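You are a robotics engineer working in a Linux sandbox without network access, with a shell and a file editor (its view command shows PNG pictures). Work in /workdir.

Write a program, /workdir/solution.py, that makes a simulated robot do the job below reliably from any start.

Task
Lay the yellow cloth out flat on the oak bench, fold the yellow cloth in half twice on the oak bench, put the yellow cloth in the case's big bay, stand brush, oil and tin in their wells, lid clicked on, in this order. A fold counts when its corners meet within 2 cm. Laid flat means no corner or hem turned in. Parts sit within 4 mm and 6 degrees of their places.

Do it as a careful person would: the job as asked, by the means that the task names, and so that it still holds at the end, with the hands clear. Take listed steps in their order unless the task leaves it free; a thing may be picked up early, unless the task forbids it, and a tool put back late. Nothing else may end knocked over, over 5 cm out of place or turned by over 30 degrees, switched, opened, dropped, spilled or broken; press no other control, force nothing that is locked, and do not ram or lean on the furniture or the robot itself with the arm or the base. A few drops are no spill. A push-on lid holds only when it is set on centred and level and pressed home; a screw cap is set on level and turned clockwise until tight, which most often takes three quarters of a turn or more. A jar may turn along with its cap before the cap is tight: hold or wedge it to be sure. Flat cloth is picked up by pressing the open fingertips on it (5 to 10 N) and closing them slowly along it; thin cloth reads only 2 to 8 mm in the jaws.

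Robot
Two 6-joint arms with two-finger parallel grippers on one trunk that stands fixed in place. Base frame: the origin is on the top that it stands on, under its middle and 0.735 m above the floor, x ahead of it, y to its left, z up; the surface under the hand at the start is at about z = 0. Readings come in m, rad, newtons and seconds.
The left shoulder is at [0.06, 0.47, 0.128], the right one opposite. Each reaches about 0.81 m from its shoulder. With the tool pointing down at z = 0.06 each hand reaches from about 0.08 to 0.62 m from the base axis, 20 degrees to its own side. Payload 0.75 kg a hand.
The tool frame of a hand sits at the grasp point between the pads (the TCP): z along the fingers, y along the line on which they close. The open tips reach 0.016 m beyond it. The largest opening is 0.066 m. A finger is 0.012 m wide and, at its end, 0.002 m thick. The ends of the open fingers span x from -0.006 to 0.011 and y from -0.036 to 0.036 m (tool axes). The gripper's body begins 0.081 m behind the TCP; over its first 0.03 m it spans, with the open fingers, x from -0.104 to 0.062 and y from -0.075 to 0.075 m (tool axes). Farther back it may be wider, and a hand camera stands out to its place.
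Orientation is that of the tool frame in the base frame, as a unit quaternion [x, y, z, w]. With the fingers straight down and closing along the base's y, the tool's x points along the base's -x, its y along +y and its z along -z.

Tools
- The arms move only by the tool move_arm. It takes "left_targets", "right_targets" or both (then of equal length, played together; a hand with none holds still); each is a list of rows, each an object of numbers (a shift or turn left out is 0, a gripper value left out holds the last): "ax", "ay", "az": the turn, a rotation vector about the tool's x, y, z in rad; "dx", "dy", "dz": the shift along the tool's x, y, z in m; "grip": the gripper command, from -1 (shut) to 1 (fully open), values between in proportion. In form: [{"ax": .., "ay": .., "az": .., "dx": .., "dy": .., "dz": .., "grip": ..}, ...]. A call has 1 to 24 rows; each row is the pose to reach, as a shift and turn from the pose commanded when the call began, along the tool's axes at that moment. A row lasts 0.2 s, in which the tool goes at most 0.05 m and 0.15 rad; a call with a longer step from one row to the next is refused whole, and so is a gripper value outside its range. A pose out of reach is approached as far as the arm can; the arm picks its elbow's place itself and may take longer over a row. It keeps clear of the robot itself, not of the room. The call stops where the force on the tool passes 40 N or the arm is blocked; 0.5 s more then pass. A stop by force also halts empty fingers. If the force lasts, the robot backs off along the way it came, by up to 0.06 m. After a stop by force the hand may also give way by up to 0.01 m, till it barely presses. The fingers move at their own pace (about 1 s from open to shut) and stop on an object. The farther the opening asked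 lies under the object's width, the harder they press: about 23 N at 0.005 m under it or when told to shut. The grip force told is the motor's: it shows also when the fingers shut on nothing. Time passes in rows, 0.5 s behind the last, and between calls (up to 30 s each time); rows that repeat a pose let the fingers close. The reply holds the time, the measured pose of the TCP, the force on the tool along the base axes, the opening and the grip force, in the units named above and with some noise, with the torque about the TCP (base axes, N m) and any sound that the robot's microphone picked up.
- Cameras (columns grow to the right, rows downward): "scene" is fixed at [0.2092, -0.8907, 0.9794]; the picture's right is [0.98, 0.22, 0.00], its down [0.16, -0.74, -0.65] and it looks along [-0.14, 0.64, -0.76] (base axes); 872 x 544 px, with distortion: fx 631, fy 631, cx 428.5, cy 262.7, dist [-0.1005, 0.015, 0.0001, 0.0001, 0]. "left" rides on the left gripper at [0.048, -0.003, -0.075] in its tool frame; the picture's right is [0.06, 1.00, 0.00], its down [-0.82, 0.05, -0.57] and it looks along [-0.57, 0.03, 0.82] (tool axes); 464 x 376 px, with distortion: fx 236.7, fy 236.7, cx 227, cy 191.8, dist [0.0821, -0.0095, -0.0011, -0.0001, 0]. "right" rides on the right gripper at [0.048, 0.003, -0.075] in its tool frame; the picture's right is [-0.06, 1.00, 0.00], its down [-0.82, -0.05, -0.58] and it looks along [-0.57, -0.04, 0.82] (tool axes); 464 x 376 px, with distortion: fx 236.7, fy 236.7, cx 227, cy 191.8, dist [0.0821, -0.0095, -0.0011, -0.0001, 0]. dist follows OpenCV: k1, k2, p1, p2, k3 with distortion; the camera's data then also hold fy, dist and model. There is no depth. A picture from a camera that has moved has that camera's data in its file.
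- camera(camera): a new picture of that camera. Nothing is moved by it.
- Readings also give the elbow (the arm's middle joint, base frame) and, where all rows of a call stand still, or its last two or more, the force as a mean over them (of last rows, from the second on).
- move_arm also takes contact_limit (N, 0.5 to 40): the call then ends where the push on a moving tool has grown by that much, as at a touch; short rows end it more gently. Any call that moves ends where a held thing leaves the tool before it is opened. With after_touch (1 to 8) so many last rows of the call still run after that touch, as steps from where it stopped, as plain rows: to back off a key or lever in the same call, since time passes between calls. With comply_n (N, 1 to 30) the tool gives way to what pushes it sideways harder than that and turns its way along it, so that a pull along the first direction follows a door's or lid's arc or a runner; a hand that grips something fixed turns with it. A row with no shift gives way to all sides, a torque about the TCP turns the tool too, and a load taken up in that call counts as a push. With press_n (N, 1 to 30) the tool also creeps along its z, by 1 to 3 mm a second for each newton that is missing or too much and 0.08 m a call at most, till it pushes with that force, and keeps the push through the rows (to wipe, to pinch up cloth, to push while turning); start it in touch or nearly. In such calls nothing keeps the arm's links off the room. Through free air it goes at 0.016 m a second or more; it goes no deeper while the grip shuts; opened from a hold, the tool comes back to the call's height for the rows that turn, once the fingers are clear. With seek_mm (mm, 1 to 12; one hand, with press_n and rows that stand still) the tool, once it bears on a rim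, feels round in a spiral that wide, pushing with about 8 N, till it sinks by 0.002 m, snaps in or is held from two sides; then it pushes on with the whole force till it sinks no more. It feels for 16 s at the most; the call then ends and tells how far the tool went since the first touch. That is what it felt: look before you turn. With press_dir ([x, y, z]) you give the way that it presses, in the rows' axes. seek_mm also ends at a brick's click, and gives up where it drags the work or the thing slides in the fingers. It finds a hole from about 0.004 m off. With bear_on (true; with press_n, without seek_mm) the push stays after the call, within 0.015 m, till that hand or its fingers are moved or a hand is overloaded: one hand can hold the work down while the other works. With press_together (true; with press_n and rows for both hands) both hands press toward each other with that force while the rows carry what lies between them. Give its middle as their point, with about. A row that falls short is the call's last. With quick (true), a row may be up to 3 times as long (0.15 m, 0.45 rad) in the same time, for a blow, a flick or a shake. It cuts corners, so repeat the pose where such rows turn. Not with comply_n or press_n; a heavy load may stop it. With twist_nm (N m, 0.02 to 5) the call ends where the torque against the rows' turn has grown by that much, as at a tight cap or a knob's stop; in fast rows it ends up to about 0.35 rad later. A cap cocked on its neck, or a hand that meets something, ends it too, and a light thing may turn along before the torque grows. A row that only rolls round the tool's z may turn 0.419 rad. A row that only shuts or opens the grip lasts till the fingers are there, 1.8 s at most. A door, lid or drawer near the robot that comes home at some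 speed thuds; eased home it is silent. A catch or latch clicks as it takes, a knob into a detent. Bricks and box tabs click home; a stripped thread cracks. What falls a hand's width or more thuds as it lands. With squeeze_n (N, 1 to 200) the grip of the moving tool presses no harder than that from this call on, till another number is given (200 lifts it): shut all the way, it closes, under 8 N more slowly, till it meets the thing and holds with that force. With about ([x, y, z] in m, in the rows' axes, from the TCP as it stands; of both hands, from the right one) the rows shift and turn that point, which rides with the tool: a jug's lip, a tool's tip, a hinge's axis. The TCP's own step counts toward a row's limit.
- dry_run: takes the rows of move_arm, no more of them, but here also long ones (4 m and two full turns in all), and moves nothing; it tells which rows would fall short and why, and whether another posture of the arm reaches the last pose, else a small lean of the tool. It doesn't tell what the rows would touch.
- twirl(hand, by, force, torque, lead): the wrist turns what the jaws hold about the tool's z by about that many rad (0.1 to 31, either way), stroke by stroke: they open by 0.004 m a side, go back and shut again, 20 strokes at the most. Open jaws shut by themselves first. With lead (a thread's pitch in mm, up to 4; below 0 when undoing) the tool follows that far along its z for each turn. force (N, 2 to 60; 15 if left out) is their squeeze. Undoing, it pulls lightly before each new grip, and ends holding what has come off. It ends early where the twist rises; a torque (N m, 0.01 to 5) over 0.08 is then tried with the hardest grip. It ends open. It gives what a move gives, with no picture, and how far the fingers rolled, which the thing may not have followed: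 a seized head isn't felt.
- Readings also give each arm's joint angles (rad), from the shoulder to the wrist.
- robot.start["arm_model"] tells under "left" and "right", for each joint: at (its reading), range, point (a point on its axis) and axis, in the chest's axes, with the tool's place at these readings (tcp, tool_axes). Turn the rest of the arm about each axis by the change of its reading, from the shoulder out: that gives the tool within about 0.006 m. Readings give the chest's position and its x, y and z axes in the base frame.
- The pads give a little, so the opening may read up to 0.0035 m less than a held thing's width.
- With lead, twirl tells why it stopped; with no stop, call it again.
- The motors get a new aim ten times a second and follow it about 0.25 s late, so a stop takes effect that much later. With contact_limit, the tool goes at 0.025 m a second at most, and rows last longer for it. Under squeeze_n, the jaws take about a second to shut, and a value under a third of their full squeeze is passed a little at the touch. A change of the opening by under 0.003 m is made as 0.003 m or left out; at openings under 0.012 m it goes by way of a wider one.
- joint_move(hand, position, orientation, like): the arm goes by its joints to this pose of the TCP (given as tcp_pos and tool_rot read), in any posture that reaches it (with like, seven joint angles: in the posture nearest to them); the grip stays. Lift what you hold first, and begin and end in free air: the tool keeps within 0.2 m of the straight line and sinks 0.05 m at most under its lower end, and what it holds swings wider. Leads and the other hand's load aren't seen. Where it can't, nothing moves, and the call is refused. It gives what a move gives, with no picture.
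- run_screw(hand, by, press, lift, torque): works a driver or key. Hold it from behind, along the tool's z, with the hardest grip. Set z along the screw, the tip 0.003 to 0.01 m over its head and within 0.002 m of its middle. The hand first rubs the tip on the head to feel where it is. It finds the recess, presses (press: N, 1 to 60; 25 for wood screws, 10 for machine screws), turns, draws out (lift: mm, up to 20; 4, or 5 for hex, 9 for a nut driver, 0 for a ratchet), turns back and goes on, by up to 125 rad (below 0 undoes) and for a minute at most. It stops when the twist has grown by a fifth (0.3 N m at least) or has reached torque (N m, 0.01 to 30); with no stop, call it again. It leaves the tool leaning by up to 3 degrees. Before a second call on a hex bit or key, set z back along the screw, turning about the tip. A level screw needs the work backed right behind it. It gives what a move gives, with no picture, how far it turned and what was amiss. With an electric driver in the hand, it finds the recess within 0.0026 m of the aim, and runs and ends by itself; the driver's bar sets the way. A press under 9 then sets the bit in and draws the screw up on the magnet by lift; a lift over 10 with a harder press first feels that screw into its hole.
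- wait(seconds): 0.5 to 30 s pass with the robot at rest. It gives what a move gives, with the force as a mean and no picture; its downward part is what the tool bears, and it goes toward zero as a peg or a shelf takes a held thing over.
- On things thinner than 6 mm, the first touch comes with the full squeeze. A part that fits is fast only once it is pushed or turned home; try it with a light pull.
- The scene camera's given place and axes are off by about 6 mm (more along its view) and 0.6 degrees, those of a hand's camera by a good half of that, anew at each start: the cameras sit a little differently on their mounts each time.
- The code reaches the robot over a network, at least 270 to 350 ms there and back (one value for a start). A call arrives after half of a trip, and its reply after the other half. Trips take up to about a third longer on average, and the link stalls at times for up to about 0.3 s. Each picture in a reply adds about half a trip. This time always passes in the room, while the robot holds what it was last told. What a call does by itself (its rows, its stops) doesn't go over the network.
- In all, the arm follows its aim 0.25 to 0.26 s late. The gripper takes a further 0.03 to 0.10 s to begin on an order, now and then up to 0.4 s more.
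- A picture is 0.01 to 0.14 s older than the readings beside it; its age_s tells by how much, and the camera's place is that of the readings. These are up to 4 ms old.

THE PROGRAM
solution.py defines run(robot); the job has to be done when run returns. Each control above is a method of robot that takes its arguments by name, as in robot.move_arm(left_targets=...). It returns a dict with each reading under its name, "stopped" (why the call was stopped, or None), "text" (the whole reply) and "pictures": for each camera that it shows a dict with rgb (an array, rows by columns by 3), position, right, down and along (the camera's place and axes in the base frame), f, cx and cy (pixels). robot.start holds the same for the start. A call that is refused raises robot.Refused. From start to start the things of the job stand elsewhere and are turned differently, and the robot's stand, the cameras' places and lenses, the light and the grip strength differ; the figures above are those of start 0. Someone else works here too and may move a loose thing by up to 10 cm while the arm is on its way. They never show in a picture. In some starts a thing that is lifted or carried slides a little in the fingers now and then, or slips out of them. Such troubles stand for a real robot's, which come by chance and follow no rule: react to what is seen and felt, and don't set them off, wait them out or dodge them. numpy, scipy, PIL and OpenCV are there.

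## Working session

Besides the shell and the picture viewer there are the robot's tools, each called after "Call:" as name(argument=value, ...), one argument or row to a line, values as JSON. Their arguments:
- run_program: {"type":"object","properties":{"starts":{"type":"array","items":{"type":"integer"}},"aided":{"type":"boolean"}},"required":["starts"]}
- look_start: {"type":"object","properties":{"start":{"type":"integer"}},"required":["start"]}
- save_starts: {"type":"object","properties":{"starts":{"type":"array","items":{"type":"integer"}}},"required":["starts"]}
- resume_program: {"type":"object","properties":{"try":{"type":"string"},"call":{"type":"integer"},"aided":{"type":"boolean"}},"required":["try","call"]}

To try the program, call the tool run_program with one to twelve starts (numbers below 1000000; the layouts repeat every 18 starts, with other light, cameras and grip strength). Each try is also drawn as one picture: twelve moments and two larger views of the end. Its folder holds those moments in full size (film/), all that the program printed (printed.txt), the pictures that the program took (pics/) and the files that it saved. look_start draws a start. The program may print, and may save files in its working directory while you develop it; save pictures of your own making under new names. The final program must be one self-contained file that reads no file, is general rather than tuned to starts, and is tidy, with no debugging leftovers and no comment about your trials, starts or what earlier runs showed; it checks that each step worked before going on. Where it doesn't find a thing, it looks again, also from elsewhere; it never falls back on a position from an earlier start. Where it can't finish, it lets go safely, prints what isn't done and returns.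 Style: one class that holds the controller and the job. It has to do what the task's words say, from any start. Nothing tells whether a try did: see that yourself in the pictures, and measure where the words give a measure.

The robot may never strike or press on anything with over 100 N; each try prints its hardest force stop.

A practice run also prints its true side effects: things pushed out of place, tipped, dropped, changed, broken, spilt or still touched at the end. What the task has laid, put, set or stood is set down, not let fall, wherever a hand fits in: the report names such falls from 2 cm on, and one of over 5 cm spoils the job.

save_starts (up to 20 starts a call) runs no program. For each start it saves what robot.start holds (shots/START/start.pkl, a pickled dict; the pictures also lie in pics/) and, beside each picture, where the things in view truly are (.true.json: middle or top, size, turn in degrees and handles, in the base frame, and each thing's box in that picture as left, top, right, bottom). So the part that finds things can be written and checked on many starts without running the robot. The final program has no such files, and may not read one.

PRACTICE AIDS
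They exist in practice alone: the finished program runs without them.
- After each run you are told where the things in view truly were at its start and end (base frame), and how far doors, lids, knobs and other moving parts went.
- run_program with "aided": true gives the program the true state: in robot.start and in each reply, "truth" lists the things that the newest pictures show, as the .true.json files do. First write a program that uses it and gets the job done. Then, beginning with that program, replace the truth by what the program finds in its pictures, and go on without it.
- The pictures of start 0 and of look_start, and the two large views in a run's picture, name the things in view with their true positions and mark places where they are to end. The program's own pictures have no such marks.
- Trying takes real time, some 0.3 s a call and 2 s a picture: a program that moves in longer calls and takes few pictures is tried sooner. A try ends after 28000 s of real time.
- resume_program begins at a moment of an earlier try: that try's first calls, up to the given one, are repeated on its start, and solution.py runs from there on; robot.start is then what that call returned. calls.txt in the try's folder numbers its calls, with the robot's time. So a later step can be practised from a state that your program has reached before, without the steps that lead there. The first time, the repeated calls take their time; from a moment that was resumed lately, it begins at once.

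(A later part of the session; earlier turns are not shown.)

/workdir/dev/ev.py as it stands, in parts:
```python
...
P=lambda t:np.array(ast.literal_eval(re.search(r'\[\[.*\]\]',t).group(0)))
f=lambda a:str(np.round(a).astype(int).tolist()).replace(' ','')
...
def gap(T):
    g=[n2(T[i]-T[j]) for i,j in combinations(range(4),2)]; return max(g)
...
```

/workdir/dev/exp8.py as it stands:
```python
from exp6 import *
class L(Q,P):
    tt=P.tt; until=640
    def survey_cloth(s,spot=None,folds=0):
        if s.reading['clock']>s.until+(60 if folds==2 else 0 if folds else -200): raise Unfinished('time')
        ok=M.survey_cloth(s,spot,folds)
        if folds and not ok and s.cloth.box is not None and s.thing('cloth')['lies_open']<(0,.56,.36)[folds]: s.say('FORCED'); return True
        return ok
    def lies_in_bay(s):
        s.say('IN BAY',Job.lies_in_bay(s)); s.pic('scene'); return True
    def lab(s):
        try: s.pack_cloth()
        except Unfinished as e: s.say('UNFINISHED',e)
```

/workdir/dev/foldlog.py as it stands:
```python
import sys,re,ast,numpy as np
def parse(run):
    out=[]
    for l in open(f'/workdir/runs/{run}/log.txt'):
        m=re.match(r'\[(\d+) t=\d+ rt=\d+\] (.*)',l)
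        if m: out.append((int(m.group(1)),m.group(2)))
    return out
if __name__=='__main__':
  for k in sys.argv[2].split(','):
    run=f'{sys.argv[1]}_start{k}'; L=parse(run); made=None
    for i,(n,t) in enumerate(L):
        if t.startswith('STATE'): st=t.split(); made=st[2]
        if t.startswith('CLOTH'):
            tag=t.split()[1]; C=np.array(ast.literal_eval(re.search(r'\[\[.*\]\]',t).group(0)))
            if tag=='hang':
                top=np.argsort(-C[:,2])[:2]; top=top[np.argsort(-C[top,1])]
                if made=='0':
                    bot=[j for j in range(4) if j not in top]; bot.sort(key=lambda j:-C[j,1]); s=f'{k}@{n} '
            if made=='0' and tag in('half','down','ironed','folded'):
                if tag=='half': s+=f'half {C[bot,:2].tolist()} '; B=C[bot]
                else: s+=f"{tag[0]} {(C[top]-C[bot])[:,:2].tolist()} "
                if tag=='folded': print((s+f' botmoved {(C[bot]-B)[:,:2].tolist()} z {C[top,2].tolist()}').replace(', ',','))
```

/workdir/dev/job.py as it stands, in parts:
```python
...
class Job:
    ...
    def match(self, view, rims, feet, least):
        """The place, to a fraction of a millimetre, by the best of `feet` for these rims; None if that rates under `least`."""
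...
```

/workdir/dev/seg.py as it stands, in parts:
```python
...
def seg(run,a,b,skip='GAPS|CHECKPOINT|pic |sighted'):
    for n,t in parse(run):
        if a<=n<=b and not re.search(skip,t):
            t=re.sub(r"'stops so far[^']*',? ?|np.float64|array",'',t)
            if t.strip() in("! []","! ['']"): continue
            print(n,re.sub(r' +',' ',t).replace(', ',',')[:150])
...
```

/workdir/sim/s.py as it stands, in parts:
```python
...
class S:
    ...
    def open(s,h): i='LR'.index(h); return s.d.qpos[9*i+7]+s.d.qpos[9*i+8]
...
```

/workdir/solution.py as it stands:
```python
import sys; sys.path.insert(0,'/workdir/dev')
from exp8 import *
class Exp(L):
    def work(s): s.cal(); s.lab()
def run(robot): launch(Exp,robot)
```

View /workdir/tmp/a.png

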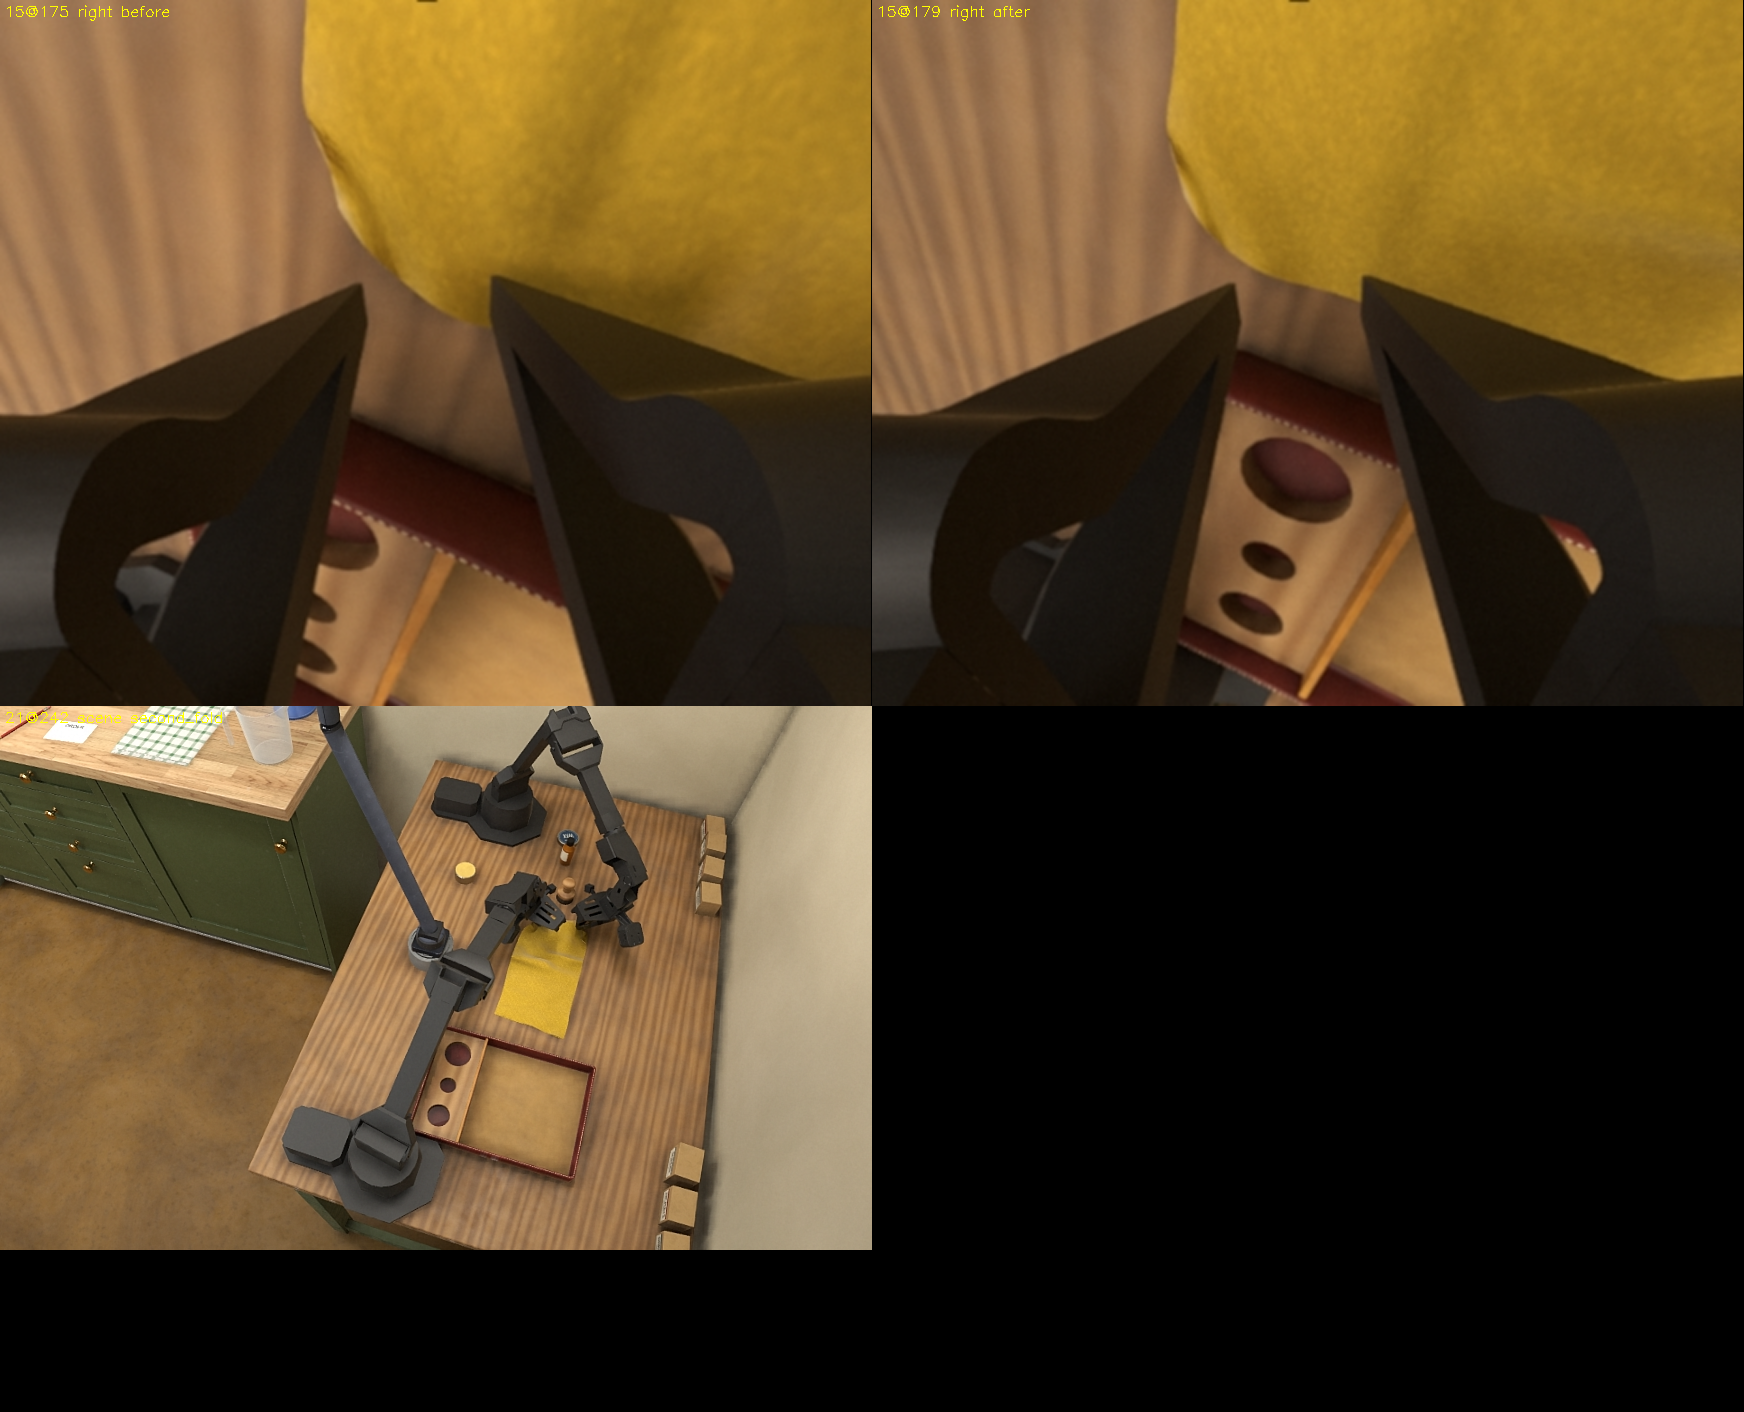

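```bash
cd /workdir/runs; grep -H "PLAN" 07[45]_start*/log.txt | sed 's/np.float64//g' | cut -c1-130; cd ../dev; python3 - <<'E'
import re,glob
from foldlog import parse
for s in (0,2,14):
    t0=0
    for l in open(f'/workdir/runs/075_start{s}/log.txt'):
        m=re.match(r'\[(\d+) t=(\d+) rt=(\d+)\] (STATE|GAPS (taken|half|down|folded|slid|raised|bay))',l)
        if m: print(m[2],m[4][:12].replace('GAPS ',''),end='; ')
    print()
E
sed -n 1,80p t12.py; cat fake.py | head -80
```

```text
074_start0/log.txt:[136 t=299 rt=686] PLAN [(-0.77, 0.0, -0.79), (0.8, 0.5, 0.79)]
074_start10/log.txt:[157 t=371 rt=822] PLAN [(-0.78, 0.0, -0.79), (0.79, 0.6, 0.79)]
074_start13/log.txt:[129 t=297 rt=692] NO FOLD PLAN
074_start14/log.txt:[133 t=298 rt=660] PLAN [(-0.79, 0.0, -0.79), (0.78, 0.6, 0.79)]
074_start2/log.txt:[139 t=311 rt=675] PLAN [(-0.83, 0.0, -0.79), (0.74, 0.6, 0.79)]
074_start20/log.txt:[147 t=331 rt=811] PLAN [(-0.83, 0.0, -0.79), (3.88, -0.6, 0.79)]
074_start21/log.txt:[166 t=358 rt=937] PLAN [(-0.81, 0.0, -0.79), (0.76, 0.6, 0.79)]
074_start3/log.txt:[154 t=343 rt=936] PLAN [(-0.83, 0.0, -0.79), (0.74, 0.5, 0.79)]
074_start4/log.txt:[176 t=386 rt=926] PLAN [(-0.83, 0.0, -0.79), (0.74, 0.6, 0.79)]
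074_start7/log.txt:[155 t=338 rt=907] PLAN [(-0.7, 0.0, -0.79), (0.87, 0.6, 0.79)]
075_start0/log.txt:[149 t=333 rt=847] PLAN [(-0.76, 0.0, -0.79), (3.95, -0.6, 0.79)]
075_start0/log.txt:[182 t=415 rt=1058] PLAN [(-0.77, 0.0, -0.79), (0.8, 0.6, 0.79)]
075_start10/log.txt:[212 t=506 rt=1153] PLAN [(-0.89, 0.0, -0.79), (3.82, -0.6, 0.79)]
075_start10/log.txt:[249 t=598 rt=1352] PLAN [(-0.85, 0.0, -0.79), (3.86, -0.6, 0.79)]
075_start12/log.txt:[207 t=473 rt=1220] PLAN [(-0.77, 0.0, -0.79), (3.94, -0.6, 0.79)]
075_start12/log.txt:[242 t=569 rt=1449] PLAN [(-0.77, 0.0, -0.79), (3.94, -0.5, 0.79)]
075_start13/log.txt:[180 t=421 rt=1085] PLAN [(-0.8, 0.0, -0.79), (0.77, 0.6, 0.79)]
075_start13/log.txt:[211 t=505 rt=1301] PLAN [(-0.75, 0.0, -0.79), (3.96, -0.5, 0.79)]
075_start14/log.txt:[148 t=340 rt=798] PLAN [(-0.76, 0.0, -0.79), (4.1, -0.6, 0.94)]
075_start14/log.txt:[191 t=443 rt=1032] PLAN [(-0.71, 0.0, -0.79), (0.87, 0.5, 0.79)]
075_start2/log.txt:[154 t=347 rt=863] PLAN [(-0.83, 0.0, -0.79), (3.88, -0.6, 0.79)]
075_start2/log.txt:[200 t=461 rt=1141] PLAN [(-0.86, 0.0, -0.79), (3.85, -0.6, 0.79)]
075_start21/log.txt:[194 t=439 rt=1107] PLAN [(-0.84, 0.0, -0.79), (0.73, 0.6, 0.79)]
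075_start21/log.txt:[228 t=534 rt=1353] PLAN [(-0.8, 0.0, -0.79), (4.21, -0.4, 1.09)]
075_start22/log.txt:[164 t=363 rt=1007] PLAN [(-0.71, 0.0, -0.79), (1.01, 0.6, 0.94)]
075_start22/log.txt:[215 t=496 rt=1280] PLAN [(-0.67, 0.0, -0.79), (4.04, -0.5, 0.79)]
075_start3/log.txt:[166 t=376 rt=1070] PLAN [(-0.71, 0.0, -0.79), (4.15, -0.6, 0.94)]
075_start3/log.txt:[209 t=476 rt=1321] PLAN [(-0.65, 0.0, -0.79), (0.92, 0.5, 0.79)]
075_start4/log.txt:[177 t=410 rt=1112] PLAN [(-0.8, 0.0, -0.79), (0.77, 0.6, 0.79)]
075_start4/log.txt:[196 t=451 rt=1213] PLAN [(-0.77, 0.0, -0.79), (3.94, -0.5, 0.79)]
10 STATE; 90 STATE; 172 STATE; 252 STATE; 290 half; 297 down; 313 folded; 333 STATE; 415 STATE; 460 down; 464 folded; 474 STATE; 497 slid; 507 STATE; 594 STATE; 615 raised; 636 bay; 639 STATE; 
9 STATE; 87 STATE; 177 STATE; 259 STATE; 297 half; 304 down; 320 folded; 347 STATE; 360 slid; 374 STATE; 461 STATE; 512 down; 516 folded; 525 STATE; 540 slid; 550 STATE; 654 STATE; 675 raised; 696 bay; 699 STATE; 
19 STATE; 130 STATE; 182 STATE; 269 STATE; 306 half; 313 down; 329 folded; 340 STATE; 358 slid; 378 STATE; 443 STATE; 492 down; 495 folded; 508 STATE; 526 slid; 538 STATE; 630 STATE; 651 raised; 672 bay; 676 STATE; 
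import sys; sys.path.insert(0,'/workdir/dev'); sys.path.insert(0,'/workdir')
from fake import *
import solution
os.chdir('/workdir/tmp')
E=solution.Exp
E.calibrate_on=lambda s,h,L:[s.aim(h,*x) for x in L]
E.cal=E.calibrate
E.ck=lambda s,t='':0
E.find=lambda s,*n:s.feet.update({k:np.array([.3+.05*i,.45,0]) for i,k in enumerate(n)})
E.pack=lambda s,n:0
E.follow_case=lambda s,*a:True
E.sight_tip=lambda s,h,b:b.point
B=lambda x0,x1,y0,y1:[[x1,y1],[x0,y1],[x0,y0],[x1,y0]]
FAR=B(.185,.495,-.122,.19); NEAR=B(.13,.44,-.122,.19); dy=float(sys.argv[2]) if len(sys.argv)>2 else 0
ST=B(.18,.336,-.114+dy,.198+dy); PK=B(.18,.338,-.114+dy,.044+dy); P2=B(.2,.358,-.085,.073)
steps=iter([(None,None,0),(None,FAR,3),(None,FAR,2),(None,FAR,1),(None,NEAR,0),(0,NEAR,1),(1,B(.18,.336,-.07,.24),-1),(1,ST,-1),(1,ST,-1),(2,PK,-1),(2,P2,-1),(2,B(.2,.358,-.15,.01),-1)]+[(2,P2,-1)]*9)
cur=[None]; real=E.survey_cloth; mp=E.map_cloth
def sv(s,*a):
    cur[0]=next(steps); s.reading['clock']=s.robot.r['clock']=100; return real(s,*a)
def mc(s,*a):
    cl=mp(s,*a); c=cur[0][1]
    if c is not None and cl is not None:
        c=np.array(c); cl.outline=resample(c); cl.area=np.prod(np.ptp(c,axis=0)); cl.middle=cl.outline.mean(0); cl.unseen*=0
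    return cl
E.survey_cloth=sv; E.map_cloth=mc
def fb(s,cl):
    c=cur[0][1]
    if c is None: return None
    c=np.array(c); return SimpleNamespace(corners=c,tips=c,sides=np.ones(4),bulge=0.,blunt=(np.arange(4)==cur[0][2])*.024,points=np.zeros(4))
E.fit_box=fb
E.count_folds=lambda s,c,b:cur[0][0]
E.corner_ahead=lambda s,v,side:np.array([.33,.035+side*.153])
solution.run(Fake(int(sys.argv[1]) if len(sys.argv)>1 else 7))
"""kinematic stand-in robot, to catch plain errors before a run"""
import sys; sys.path.insert(0,'/workdir/dev')
from hooks import *
class Fake:
    class Refused(Exception): pass
    def __init__(s,k):
        s.start=pickle.load(open(f'/workdir/shots/{k}/start.pkl','rb')); s.r={k:v for k,v in s.start.items() if k not in('pictures','arm_model')}
        import json,glob
        s.start['truth']=s.r['truth']=json.load(open(glob.glob(f'/workdir/shots/{k}/pics/*scene*.true.json')[0]))
        T=s.r['truth']; s.start['truth']=s.r['truth']=T if isinstance(T,list) else T['things']
        s.r['text']=''; s.r['stopped']=None
    def move_arm(s,**k):
        for h in HANDS:
            rows=k.get(h+'_targets')
            if not rows: continue
            assert len(rows)<=24
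            r=rows[-1]; R=Rotation.from_quat(s.r[h+'_tool_rot']).as_matrix()
            s.r[h+'_tcp_pos']=np.array(s.r[h+'_tcp_pos'])+R@[r['dx'],r['dy'],r['dz']]
            s.r[h+'_tool_rot']=Rotation.from_matrix(R@turn([r['ax'],r['ay'],r['az']])).as_quat()
            if 'grip' in r: s.r[h+'_opening']=max(.002,(r['grip']+1)/2*OPEN)
        s.r['clock']+=.2*len(k.get('left_targets') or k['right_targets'])+.8
        return dict(s.r)
    def joint_move(s,**k): return dict(s.r)
    def wait(s,**k): return dict(s.r)
    def camera(s,camera): return dict(pictures={camera:s.start['pictures'][camera]},text='',stopped=None)
    def dry_run(s,**k): return dict(text='',stopped=None)
```

```bash
cd /workdir/dev; cat > md.py <<'E'
import sys,re,ast,glob,numpy as np
from foldlog import parse
from ev import P,f,gap,n2
rows=[]
for run in sys.argv[1:]:
  for d in sorted(glob.glob(f'/workdir/runs/{run}_start*'),key=lambda d:int(d.split('start')[1])):
    pin={}; op={}; s=d.split('/')[-1]
    for n,t in parse(s):
        if t.startswith('pinch'): pin[t.split()[1]]=(float(t.split()[-1]),t.split('tilt ')[1].split()[0])
        if t.startswith('closed'): op[t.split()[1]]=t
        if t.startswith('CLOTH survey'): S=P(t)
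        if t.startswith('CLOTH taken'): taken=P(t); p0=dict(pin); S0=S
        if t.startswith('CLOTH down'): D=P(t)
        if t.startswith('CLOTH folded') and gap(P(t))>250:
            T=P(t); top=sorted(np.argsort(-taken[:,0])[:2],key=lambda k:-taken[k,1]); bot=sorted([k for k in range(4) if k not in top],key=lambda k:-T[k,1])
            for h,a,b in zip(('left','right'),top,bot):
                sg=1 if h=='left' else -1
                rows.append((D[a,2],s,h,int(a),'z0',int(S0[a,2]),'open',p0[h],'taken z',int(taken[a,2]),'down',f((D[a]-D[b])*[1,sg,1]),'end',f((T[a]-T[b])*[1,sg,1])))
for r in sorted(rows): print(*r)
E
python3 md.py 074 075
```

```text
6 075_start3 left 1 z0 1 open (0.0016, '0.0') taken z 12 down [-22,-15,0] end [-11,-2,-4]
8 074_start4 left 1 z0 1 open (0.0017, '0.0') taken z 13 down [-21,-21,3] end [-17,-16,-2]
8 074_start7 right 2 z0 1 open (0.0014, '0.0') taken z 2 down [-26,-11,7] end [-4,-3,3]
8 075_start13 left 1 z0 1 open (0.0018, '0.0') taken z 16 down [-17,-17,-5] end [-20,-25,-1]
9 074_start20 right 2 z0 1 open (0.0017, '0.0') taken z 4 down [-8,-9,-4] end [16,3,-6]
9 075_start12 right 1 z0 1 open (0.0018, '0.0') taken z 2 down [-12,-23,6] end [-5,-18,0]
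9 075_start21 right 2 z0 2 open (0.0016, '0.0') taken z 1 down [-25,-11,8] end [-8,3,0]
10 074_start21 right 2 z0 1 open (0.0016, '0.15') taken z 1 down [-18,-13,-1] end [-21,-6,-6]
10 075_start13 right 2 z0 1 open (0.0014, '0.0') taken z 2 down [-15,-8,-2] end [-7,7,-1]
10 075_start4 right 1 z0 1 open (0.0017, '0.0') taken z 1 down [-24,-18,9] end [-17,-14,1]
12 075_start12 left 0 z0 1 open (0.0016, '0.0') taken z 16 down [-13,-6,-6] end [-10,14,-9]
13 075_start2 right 1 z0 1 open (0.0018, '0.0') taken z 9 down [-23,-14,12] end [-4,4,0]
14 074_start20 left 1 z0 1 open (0.0017, '0.0') taken z 16 down [-12,-9,2] end [0,-15,-4]
15 074_start7 left 3 z0 1 open (0.0018, '0.0') taken z 19 down [-22,-16,14] end [1,5,0]
16 074_start14 right 1 z0 2 open (0.0019, '0.0') taken z 10 down [-23,-15,14] end [-7,-7,8]
17 074_start2 right 1 z0 7 open (0.002, '0.0') taken z 15 down [-24,-12,16] end [-15,-2,10]
20 074_start21 left 3 z0 5 open (0.0016, '0.15') taken z 24 down [-18,-15,18] end [12,-8,2]
21 075_start10 right 1 z0 8 open (0.0019, '0.0') taken z 14 down [-23,-12,20] end [-13,-1,10]
22 074_start0 right 1 z0 9 open (0.0016, '0.0') taken z 20 down [-20,-18,14] end [-1,-5,5]
22 074_start10 right 1 z0 10 open (0.0019, '0.0') taken z 13 down [-21,-17,21] end [-6,-9,11]
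22 075_start0 right 1 z0 8 open (0.002, '0.0') taken z 11 down [-18,-17,19] end [4,-9,5]
22 075_start21 left 3 z0 10 open (0.0023, '0.0') taken z 25 down [-17,-21,21] end [4,-8,6]
24 074_start13 right 2 z0 1 open (0.0015, '0.0') taken z 15 down [-25,2,18] end [0,-1,8]
24 074_start3 left 2 z0 3 open (0.0016, '0.0') taken z 31 down [-20,-4,9] end [-2,-1,-3]
24 074_start3 right 1 z0 9 open (0.0014, '0.0') taken z 18 down [-23,-23,21] end [-13,-5,13]
24 075_start10 left 2 z0 16 open (0.0015, '0.0') taken z 26 down [-21,-2,23] end [7,-6,14]
25 074_start10 left 2 z0 6 open (0.0015, '0.0') taken z 26 down [-12,-21,22] end [0,-6,11]
25 074_start13 left 3 z0 9 open (0.0015, '0.0') taken z 29 down [-28,-20,24] end [-10,-3,5]
25 075_start14 left 3 z0 10 open (0.0016, '0.0') taken z 31 down [-10,-18,17] end [4,3,7]
25 075_start14 right 2 z0 4 open (0.0016, '0.0') taken z 17 down [-10,-17,17] end [13,-3,8]
26 075_start4 left 0 z0 3 open (0.0017, '0.0') taken z 30 down [-18,-26,25] end [2,-3,6]
29 075_start22 left 3 z0 8 open (0.0018, '0.0') taken z 32 down [-12,-24,28] end [10,-4,9]
31 074_start2 left 2 z0 6 open (0.0018, '0.0') taken z 37 down [-15,-21,24] end [9,-9,11]
32 074_start4 right 2 z0 6 open (0.0017, '0.0') taken z 26 down [-18,-5,31] end [4,13,10]
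32 075_start2 left 2 z0 8 open (0.0018, '0.0') taken z 35 down [-14,-21,25] end [12,-10,10]
33 075_start22 right 0 z0 9 open (0.0017, '0.0') taken z 23 down [-28,-14,32] end [4,-4,6]
33 075_start3 right 0 z0 10 open (0.0014, '0.0') taken z 24 down [-16,-17,25] end [8,-9,15]
34 074_start14 left 2 z0 1 open (0.0016, '0.0') taken z 37 down [-23,-16,33] end [1,2,7]
35 074_start0 left 2 z0 12 open (0.0016, '0.0') taken z 40 down [-11,-15,31] end [21,-8,9]
35 075_start0 left 2 z0 15 open (0.0016, '0.0') taken z 39 down [-16,-17,30] end [8,-2,12]
```

```bash
cd /workdir/dev; for p in parts_old1 parts_040 parts_051; do echo "=== $p"; grep -h -A24 "def let_go_flat\|def unpinch\|def release_flat\|def smooth" $p/*.py | cut -c1-170 | head -40; done; grep -l "press_n" ../runs/0[0-4]*/solution.py | head -40
```

```text
=== parts_old1
=== parts_040
    def let_go_flat(self, layers, forward):
        """Let go of two corners that lie toward `forward`, and press out the arches which the pinches leave in them."""
        grips = {hand: self.pose(hand) for hand in HANDS}
        self.let_go(*HANDS, rise=0.01)
        self.set_jaws(HANDS, [0.0] * 2)
        across = unit(grips["left"][0] - grips["right"][0])[:2]
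        for reach in (0.004, 0.014):
            ways = {}
            for (hand, (tip, rotation)), side in zip(grips.items(), (1, -1)):
                spot = tip[:2] + reach * unit(forward + side * across)
                ways[hand] = [(at(spot, z), rotation) for z in (0.025, 0.012, LAYER * layers - 0.001)]
            self.move(ways, step=0.006, free=False)
            self.C("ironed")
            self.move({hand: way[:1] for hand, way in ways.items()}, step=0.012)
        self.move({hand: [(at(way[0][0], 0.09), way[0][1], 0.02)] for hand, way in ways.items()})

    def pair(self, middle, span, z, yaws, angle=np.pi / 2, lean=(0.0, 0.0)):
        """Poses of both hands, `span` apart with the left one toward `angle`, leaning apart as far as needed."""
        for apart in np.arange(0.0, 0.75, 0.1):
            poses = {}
            for hand, side in zip(HANDS, (1, -1)):
                tip = at(middle + side * span / 2 * along(angle), z)
                poses[hand] = (tip, self.upright(hand, tip, yaws[hand], lean - side * apart * along(angle)))
            if hands_gap(*poses.values()) > 0.03:
                break
=== parts_051
    def let_go_flat(self, layers, forward, spots):
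        """Let go of an edge that lies toward `forward`, and press out the arches which the pinches leave in it.

        `spots` are where the shut fingertips press, forward and outward of where they held it.
        """
        grips = {hand: self.pose(hand) for hand in HANDS}
        across = unit(grips["left"][0] - grips["right"][0])[:2]

        def visit(stops, **options):
            self.move({hand: [(at(tip[:2] + ahead * forward + side * out * across, self.floor[hand] + z), rotation, opening)
                              for ahead, out, z, opening in stops]
                       for (hand, (tip, rotation)), side in zip(grips.items(), (1, -1))}, **options)

        stack = LAYER * layers
        visit([(0.0, 0.0, stack + 0.005, 0.016)] * 2 + [(0.012, 0.0, stack + 0.012, 0.016), (0.024, 0.0, stack + 0.03, 0.016),
                                                      (0.02, 0.0, 0.055, 0.016)], step=0.008)
        self.C("released")
        visit([(*spots[0], 0.055, 0.0)] * 2)
        for spot in spots:
            visit([(*spot, z, 0.0) for z in (stack + 0.018, stack + 0.006, stack / 2 - 0.004, stack / 2 - 0.004, stack + 0.018)],
                  step=0.008, free=False)
            self.C("ironed")
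        visit([(*spots[-1], 0.09, 0.02)])

    def pair(self, middle, span, z, yaws, angle=np.pi / 2, lean=(0.0, 0.0)):
../runs/003_start7/solution.py
../runs/004_start7/solution.py
../runs/008_start2/solution.py
../runs/008_start3/solution.py
../runs/008_start4/solution.py
../runs/008_start7/solution.py
../runs/009_start2/solution.py
../runs/009_start3/solution.py
../runs/009_start4/solution.py
../runs/009_start7/solution.py
../runs/010_start2/solution.py
../runs/010_start3/solution.py
../runs/010_start7/solution.py
../runs/011_start7/solution.py
../runs/012_start7/solution.py
../runs/038_start7/solution.py
../runs/043_start13/solution.py
```

```bash
cd /workdir/dev; cp -r parts parts_075; grep -n "def find_case" -A22 parts/20_calib.py; grep -n "def park" -A14 parts/*.py; cat ed.py; cat ../solution.py; sed -n 1,60p parts/50_things_see.py | grep -n "def "; grep -n "def find" -A32 parts/50_things_see.py
```

```text
parts/20_calib.py:268:    def park(self, *hands):
parts/20_calib.py-269-        """Take hands to their own ends of the bench, out of the other's way and of the scene camera's."""
parts/20_calib.py-270-        for hand in hands:
parts/20_calib.py-271-            yaw = -0.3 * (hand == "right")
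parts/20_calib.py-272-            tip = at(SHOULDERS[hand] + 0.36 * along(yaw), 0.22)
parts/20_calib.py-273-            if norm(self.pose(hand)[0] - tip) > 0.02:
parts/20_calib.py-274-                self.travel(hand, tip, hand_down(yaw))
parts/20_calib.py-275-
def sub(p,pairs):
    p='/workdir/dev/parts/'+p; s=open(p).read()
    for a,b in pairs:
        assert s.count(a)==1,(p,a,s.count(a))
        s=s.replace(a,b)
    open(p,'w').write(s)
def between(p,start,end,new):
    p='/workdir/dev/parts/'+p; s=open(p).read(); i=s.index(start); j=s.index(end,i) if end else len(s)
    open(p,'w').write(s[:i]+new+s[j:])
H,MO,CA,SEE,DO,FO,TS,TD,WK='00_head.py','10_motion.py','20_calib.py','30_cloth_see.py','40_cloth_do.py','45_fold.py','50_things_see.py','60_things_do.py','90_work.py'
import sys; sys.path.insert(0,'/workdir/dev')
from exp8 import *
class Exp(L):
    def work(s): s.cal(); s.lab()
def run(robot): launch(Exp,robot)
5:    def tone(view, name):
23:    def rate(self, view, rims, feet, band):
44:    def match(self, view, rims, feet, least):
55:    def ground(self, points):
60:    def sight(self, view, name, near, reach, least=0.45):
96:    def find(self, *names):
97-        """Look for things where they were last, then all over the bench, until each is found."""
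98-        missing = [name for name in names if name not in self.feet or not self.confirm(name, self.feet[name])]
99-        for (hand, side), (x, y, yaw) in product(zip(HANDS, (1, -1)), LOOKOUTS):
100-            if not missing:
101-                return
102-            tip, yaw = np.array([x, side * y, 0.27]), side * yaw
103-            self.park(other(hand))
104-            if self.aim(hand, tip, at(tip[:2] + 0.15 * along(yaw), 0.0), yaw):
105-                view = self.look(hand)
106-                for name in missing[:]:
107-                    foot = self.sight(view, name, at(tip[:2] + 0.15 * along(yaw), 0.0), 0.35, 0.5 if name == "brush" else 0.33)
108-                    if foot is not None and self.confirm(name, foot):
109-                        missing.remove(name)
110-        if missing:
111-            raise Unfinished(f"the {missing[0]} was not found standing on the bench")
112-
113-    def move_case(self, case):
114-        """Note a new pose of the case, and so of the things that stand in it."""
115-        for name in set(self.feet) & set(self.packed):
116-            self.feet[name] = self.from_case((self.feet[name] - at(self.case, 0.0)) @ about_z(self.case[2]), case)
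117-        self.case = case
118-
119-    def follow_case(self, view, spot, reaches=(24, 12, 6, 3, 2)):
120-        """Fit the case's pose to its edges round a spot of it; says whether the view bears that out."""
121-        start = self.case
122-        for reach in reaches:
123-            sighting = self.sight_case(view, reach)
124-            near = 1 / (1 + (norm(sighting.points[:, :2] - spot[:2]) / 0.12) ** 2)
125-            fit = least_squares(lambda case: np.r_[near * self.misfit(sighting, case), (case - start) * [50, 50, 10]],
126-                                self.case, loss="cauchy", f_scale=max(0.5, reach / 6), x_scale=0.01, max_nfev=12)
127-            self.case = fit.x
128-        good = np.abs(self.misfit(sighting, self.case)) < 1.2
--
136:    def find_case(self):
137-        """Look at the case from above, and search for it anew if it is not where it was."""
138-        for tries_left in (2, 1, 0):
139-            view = self.look_down("right", self.from_case([0.03, 0.0, 0.0])[:2], 0.25)
140-            if view and self.follow_case(view, np.zeros(2)):
141-                return view
142-            self.park("right")
143-            case = self.spot_case(self.look("scene"))
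144-            if case is None or not tries_left:
145-                raise Unfinished("the case was not found again")
146-            self.move_case(case)
```

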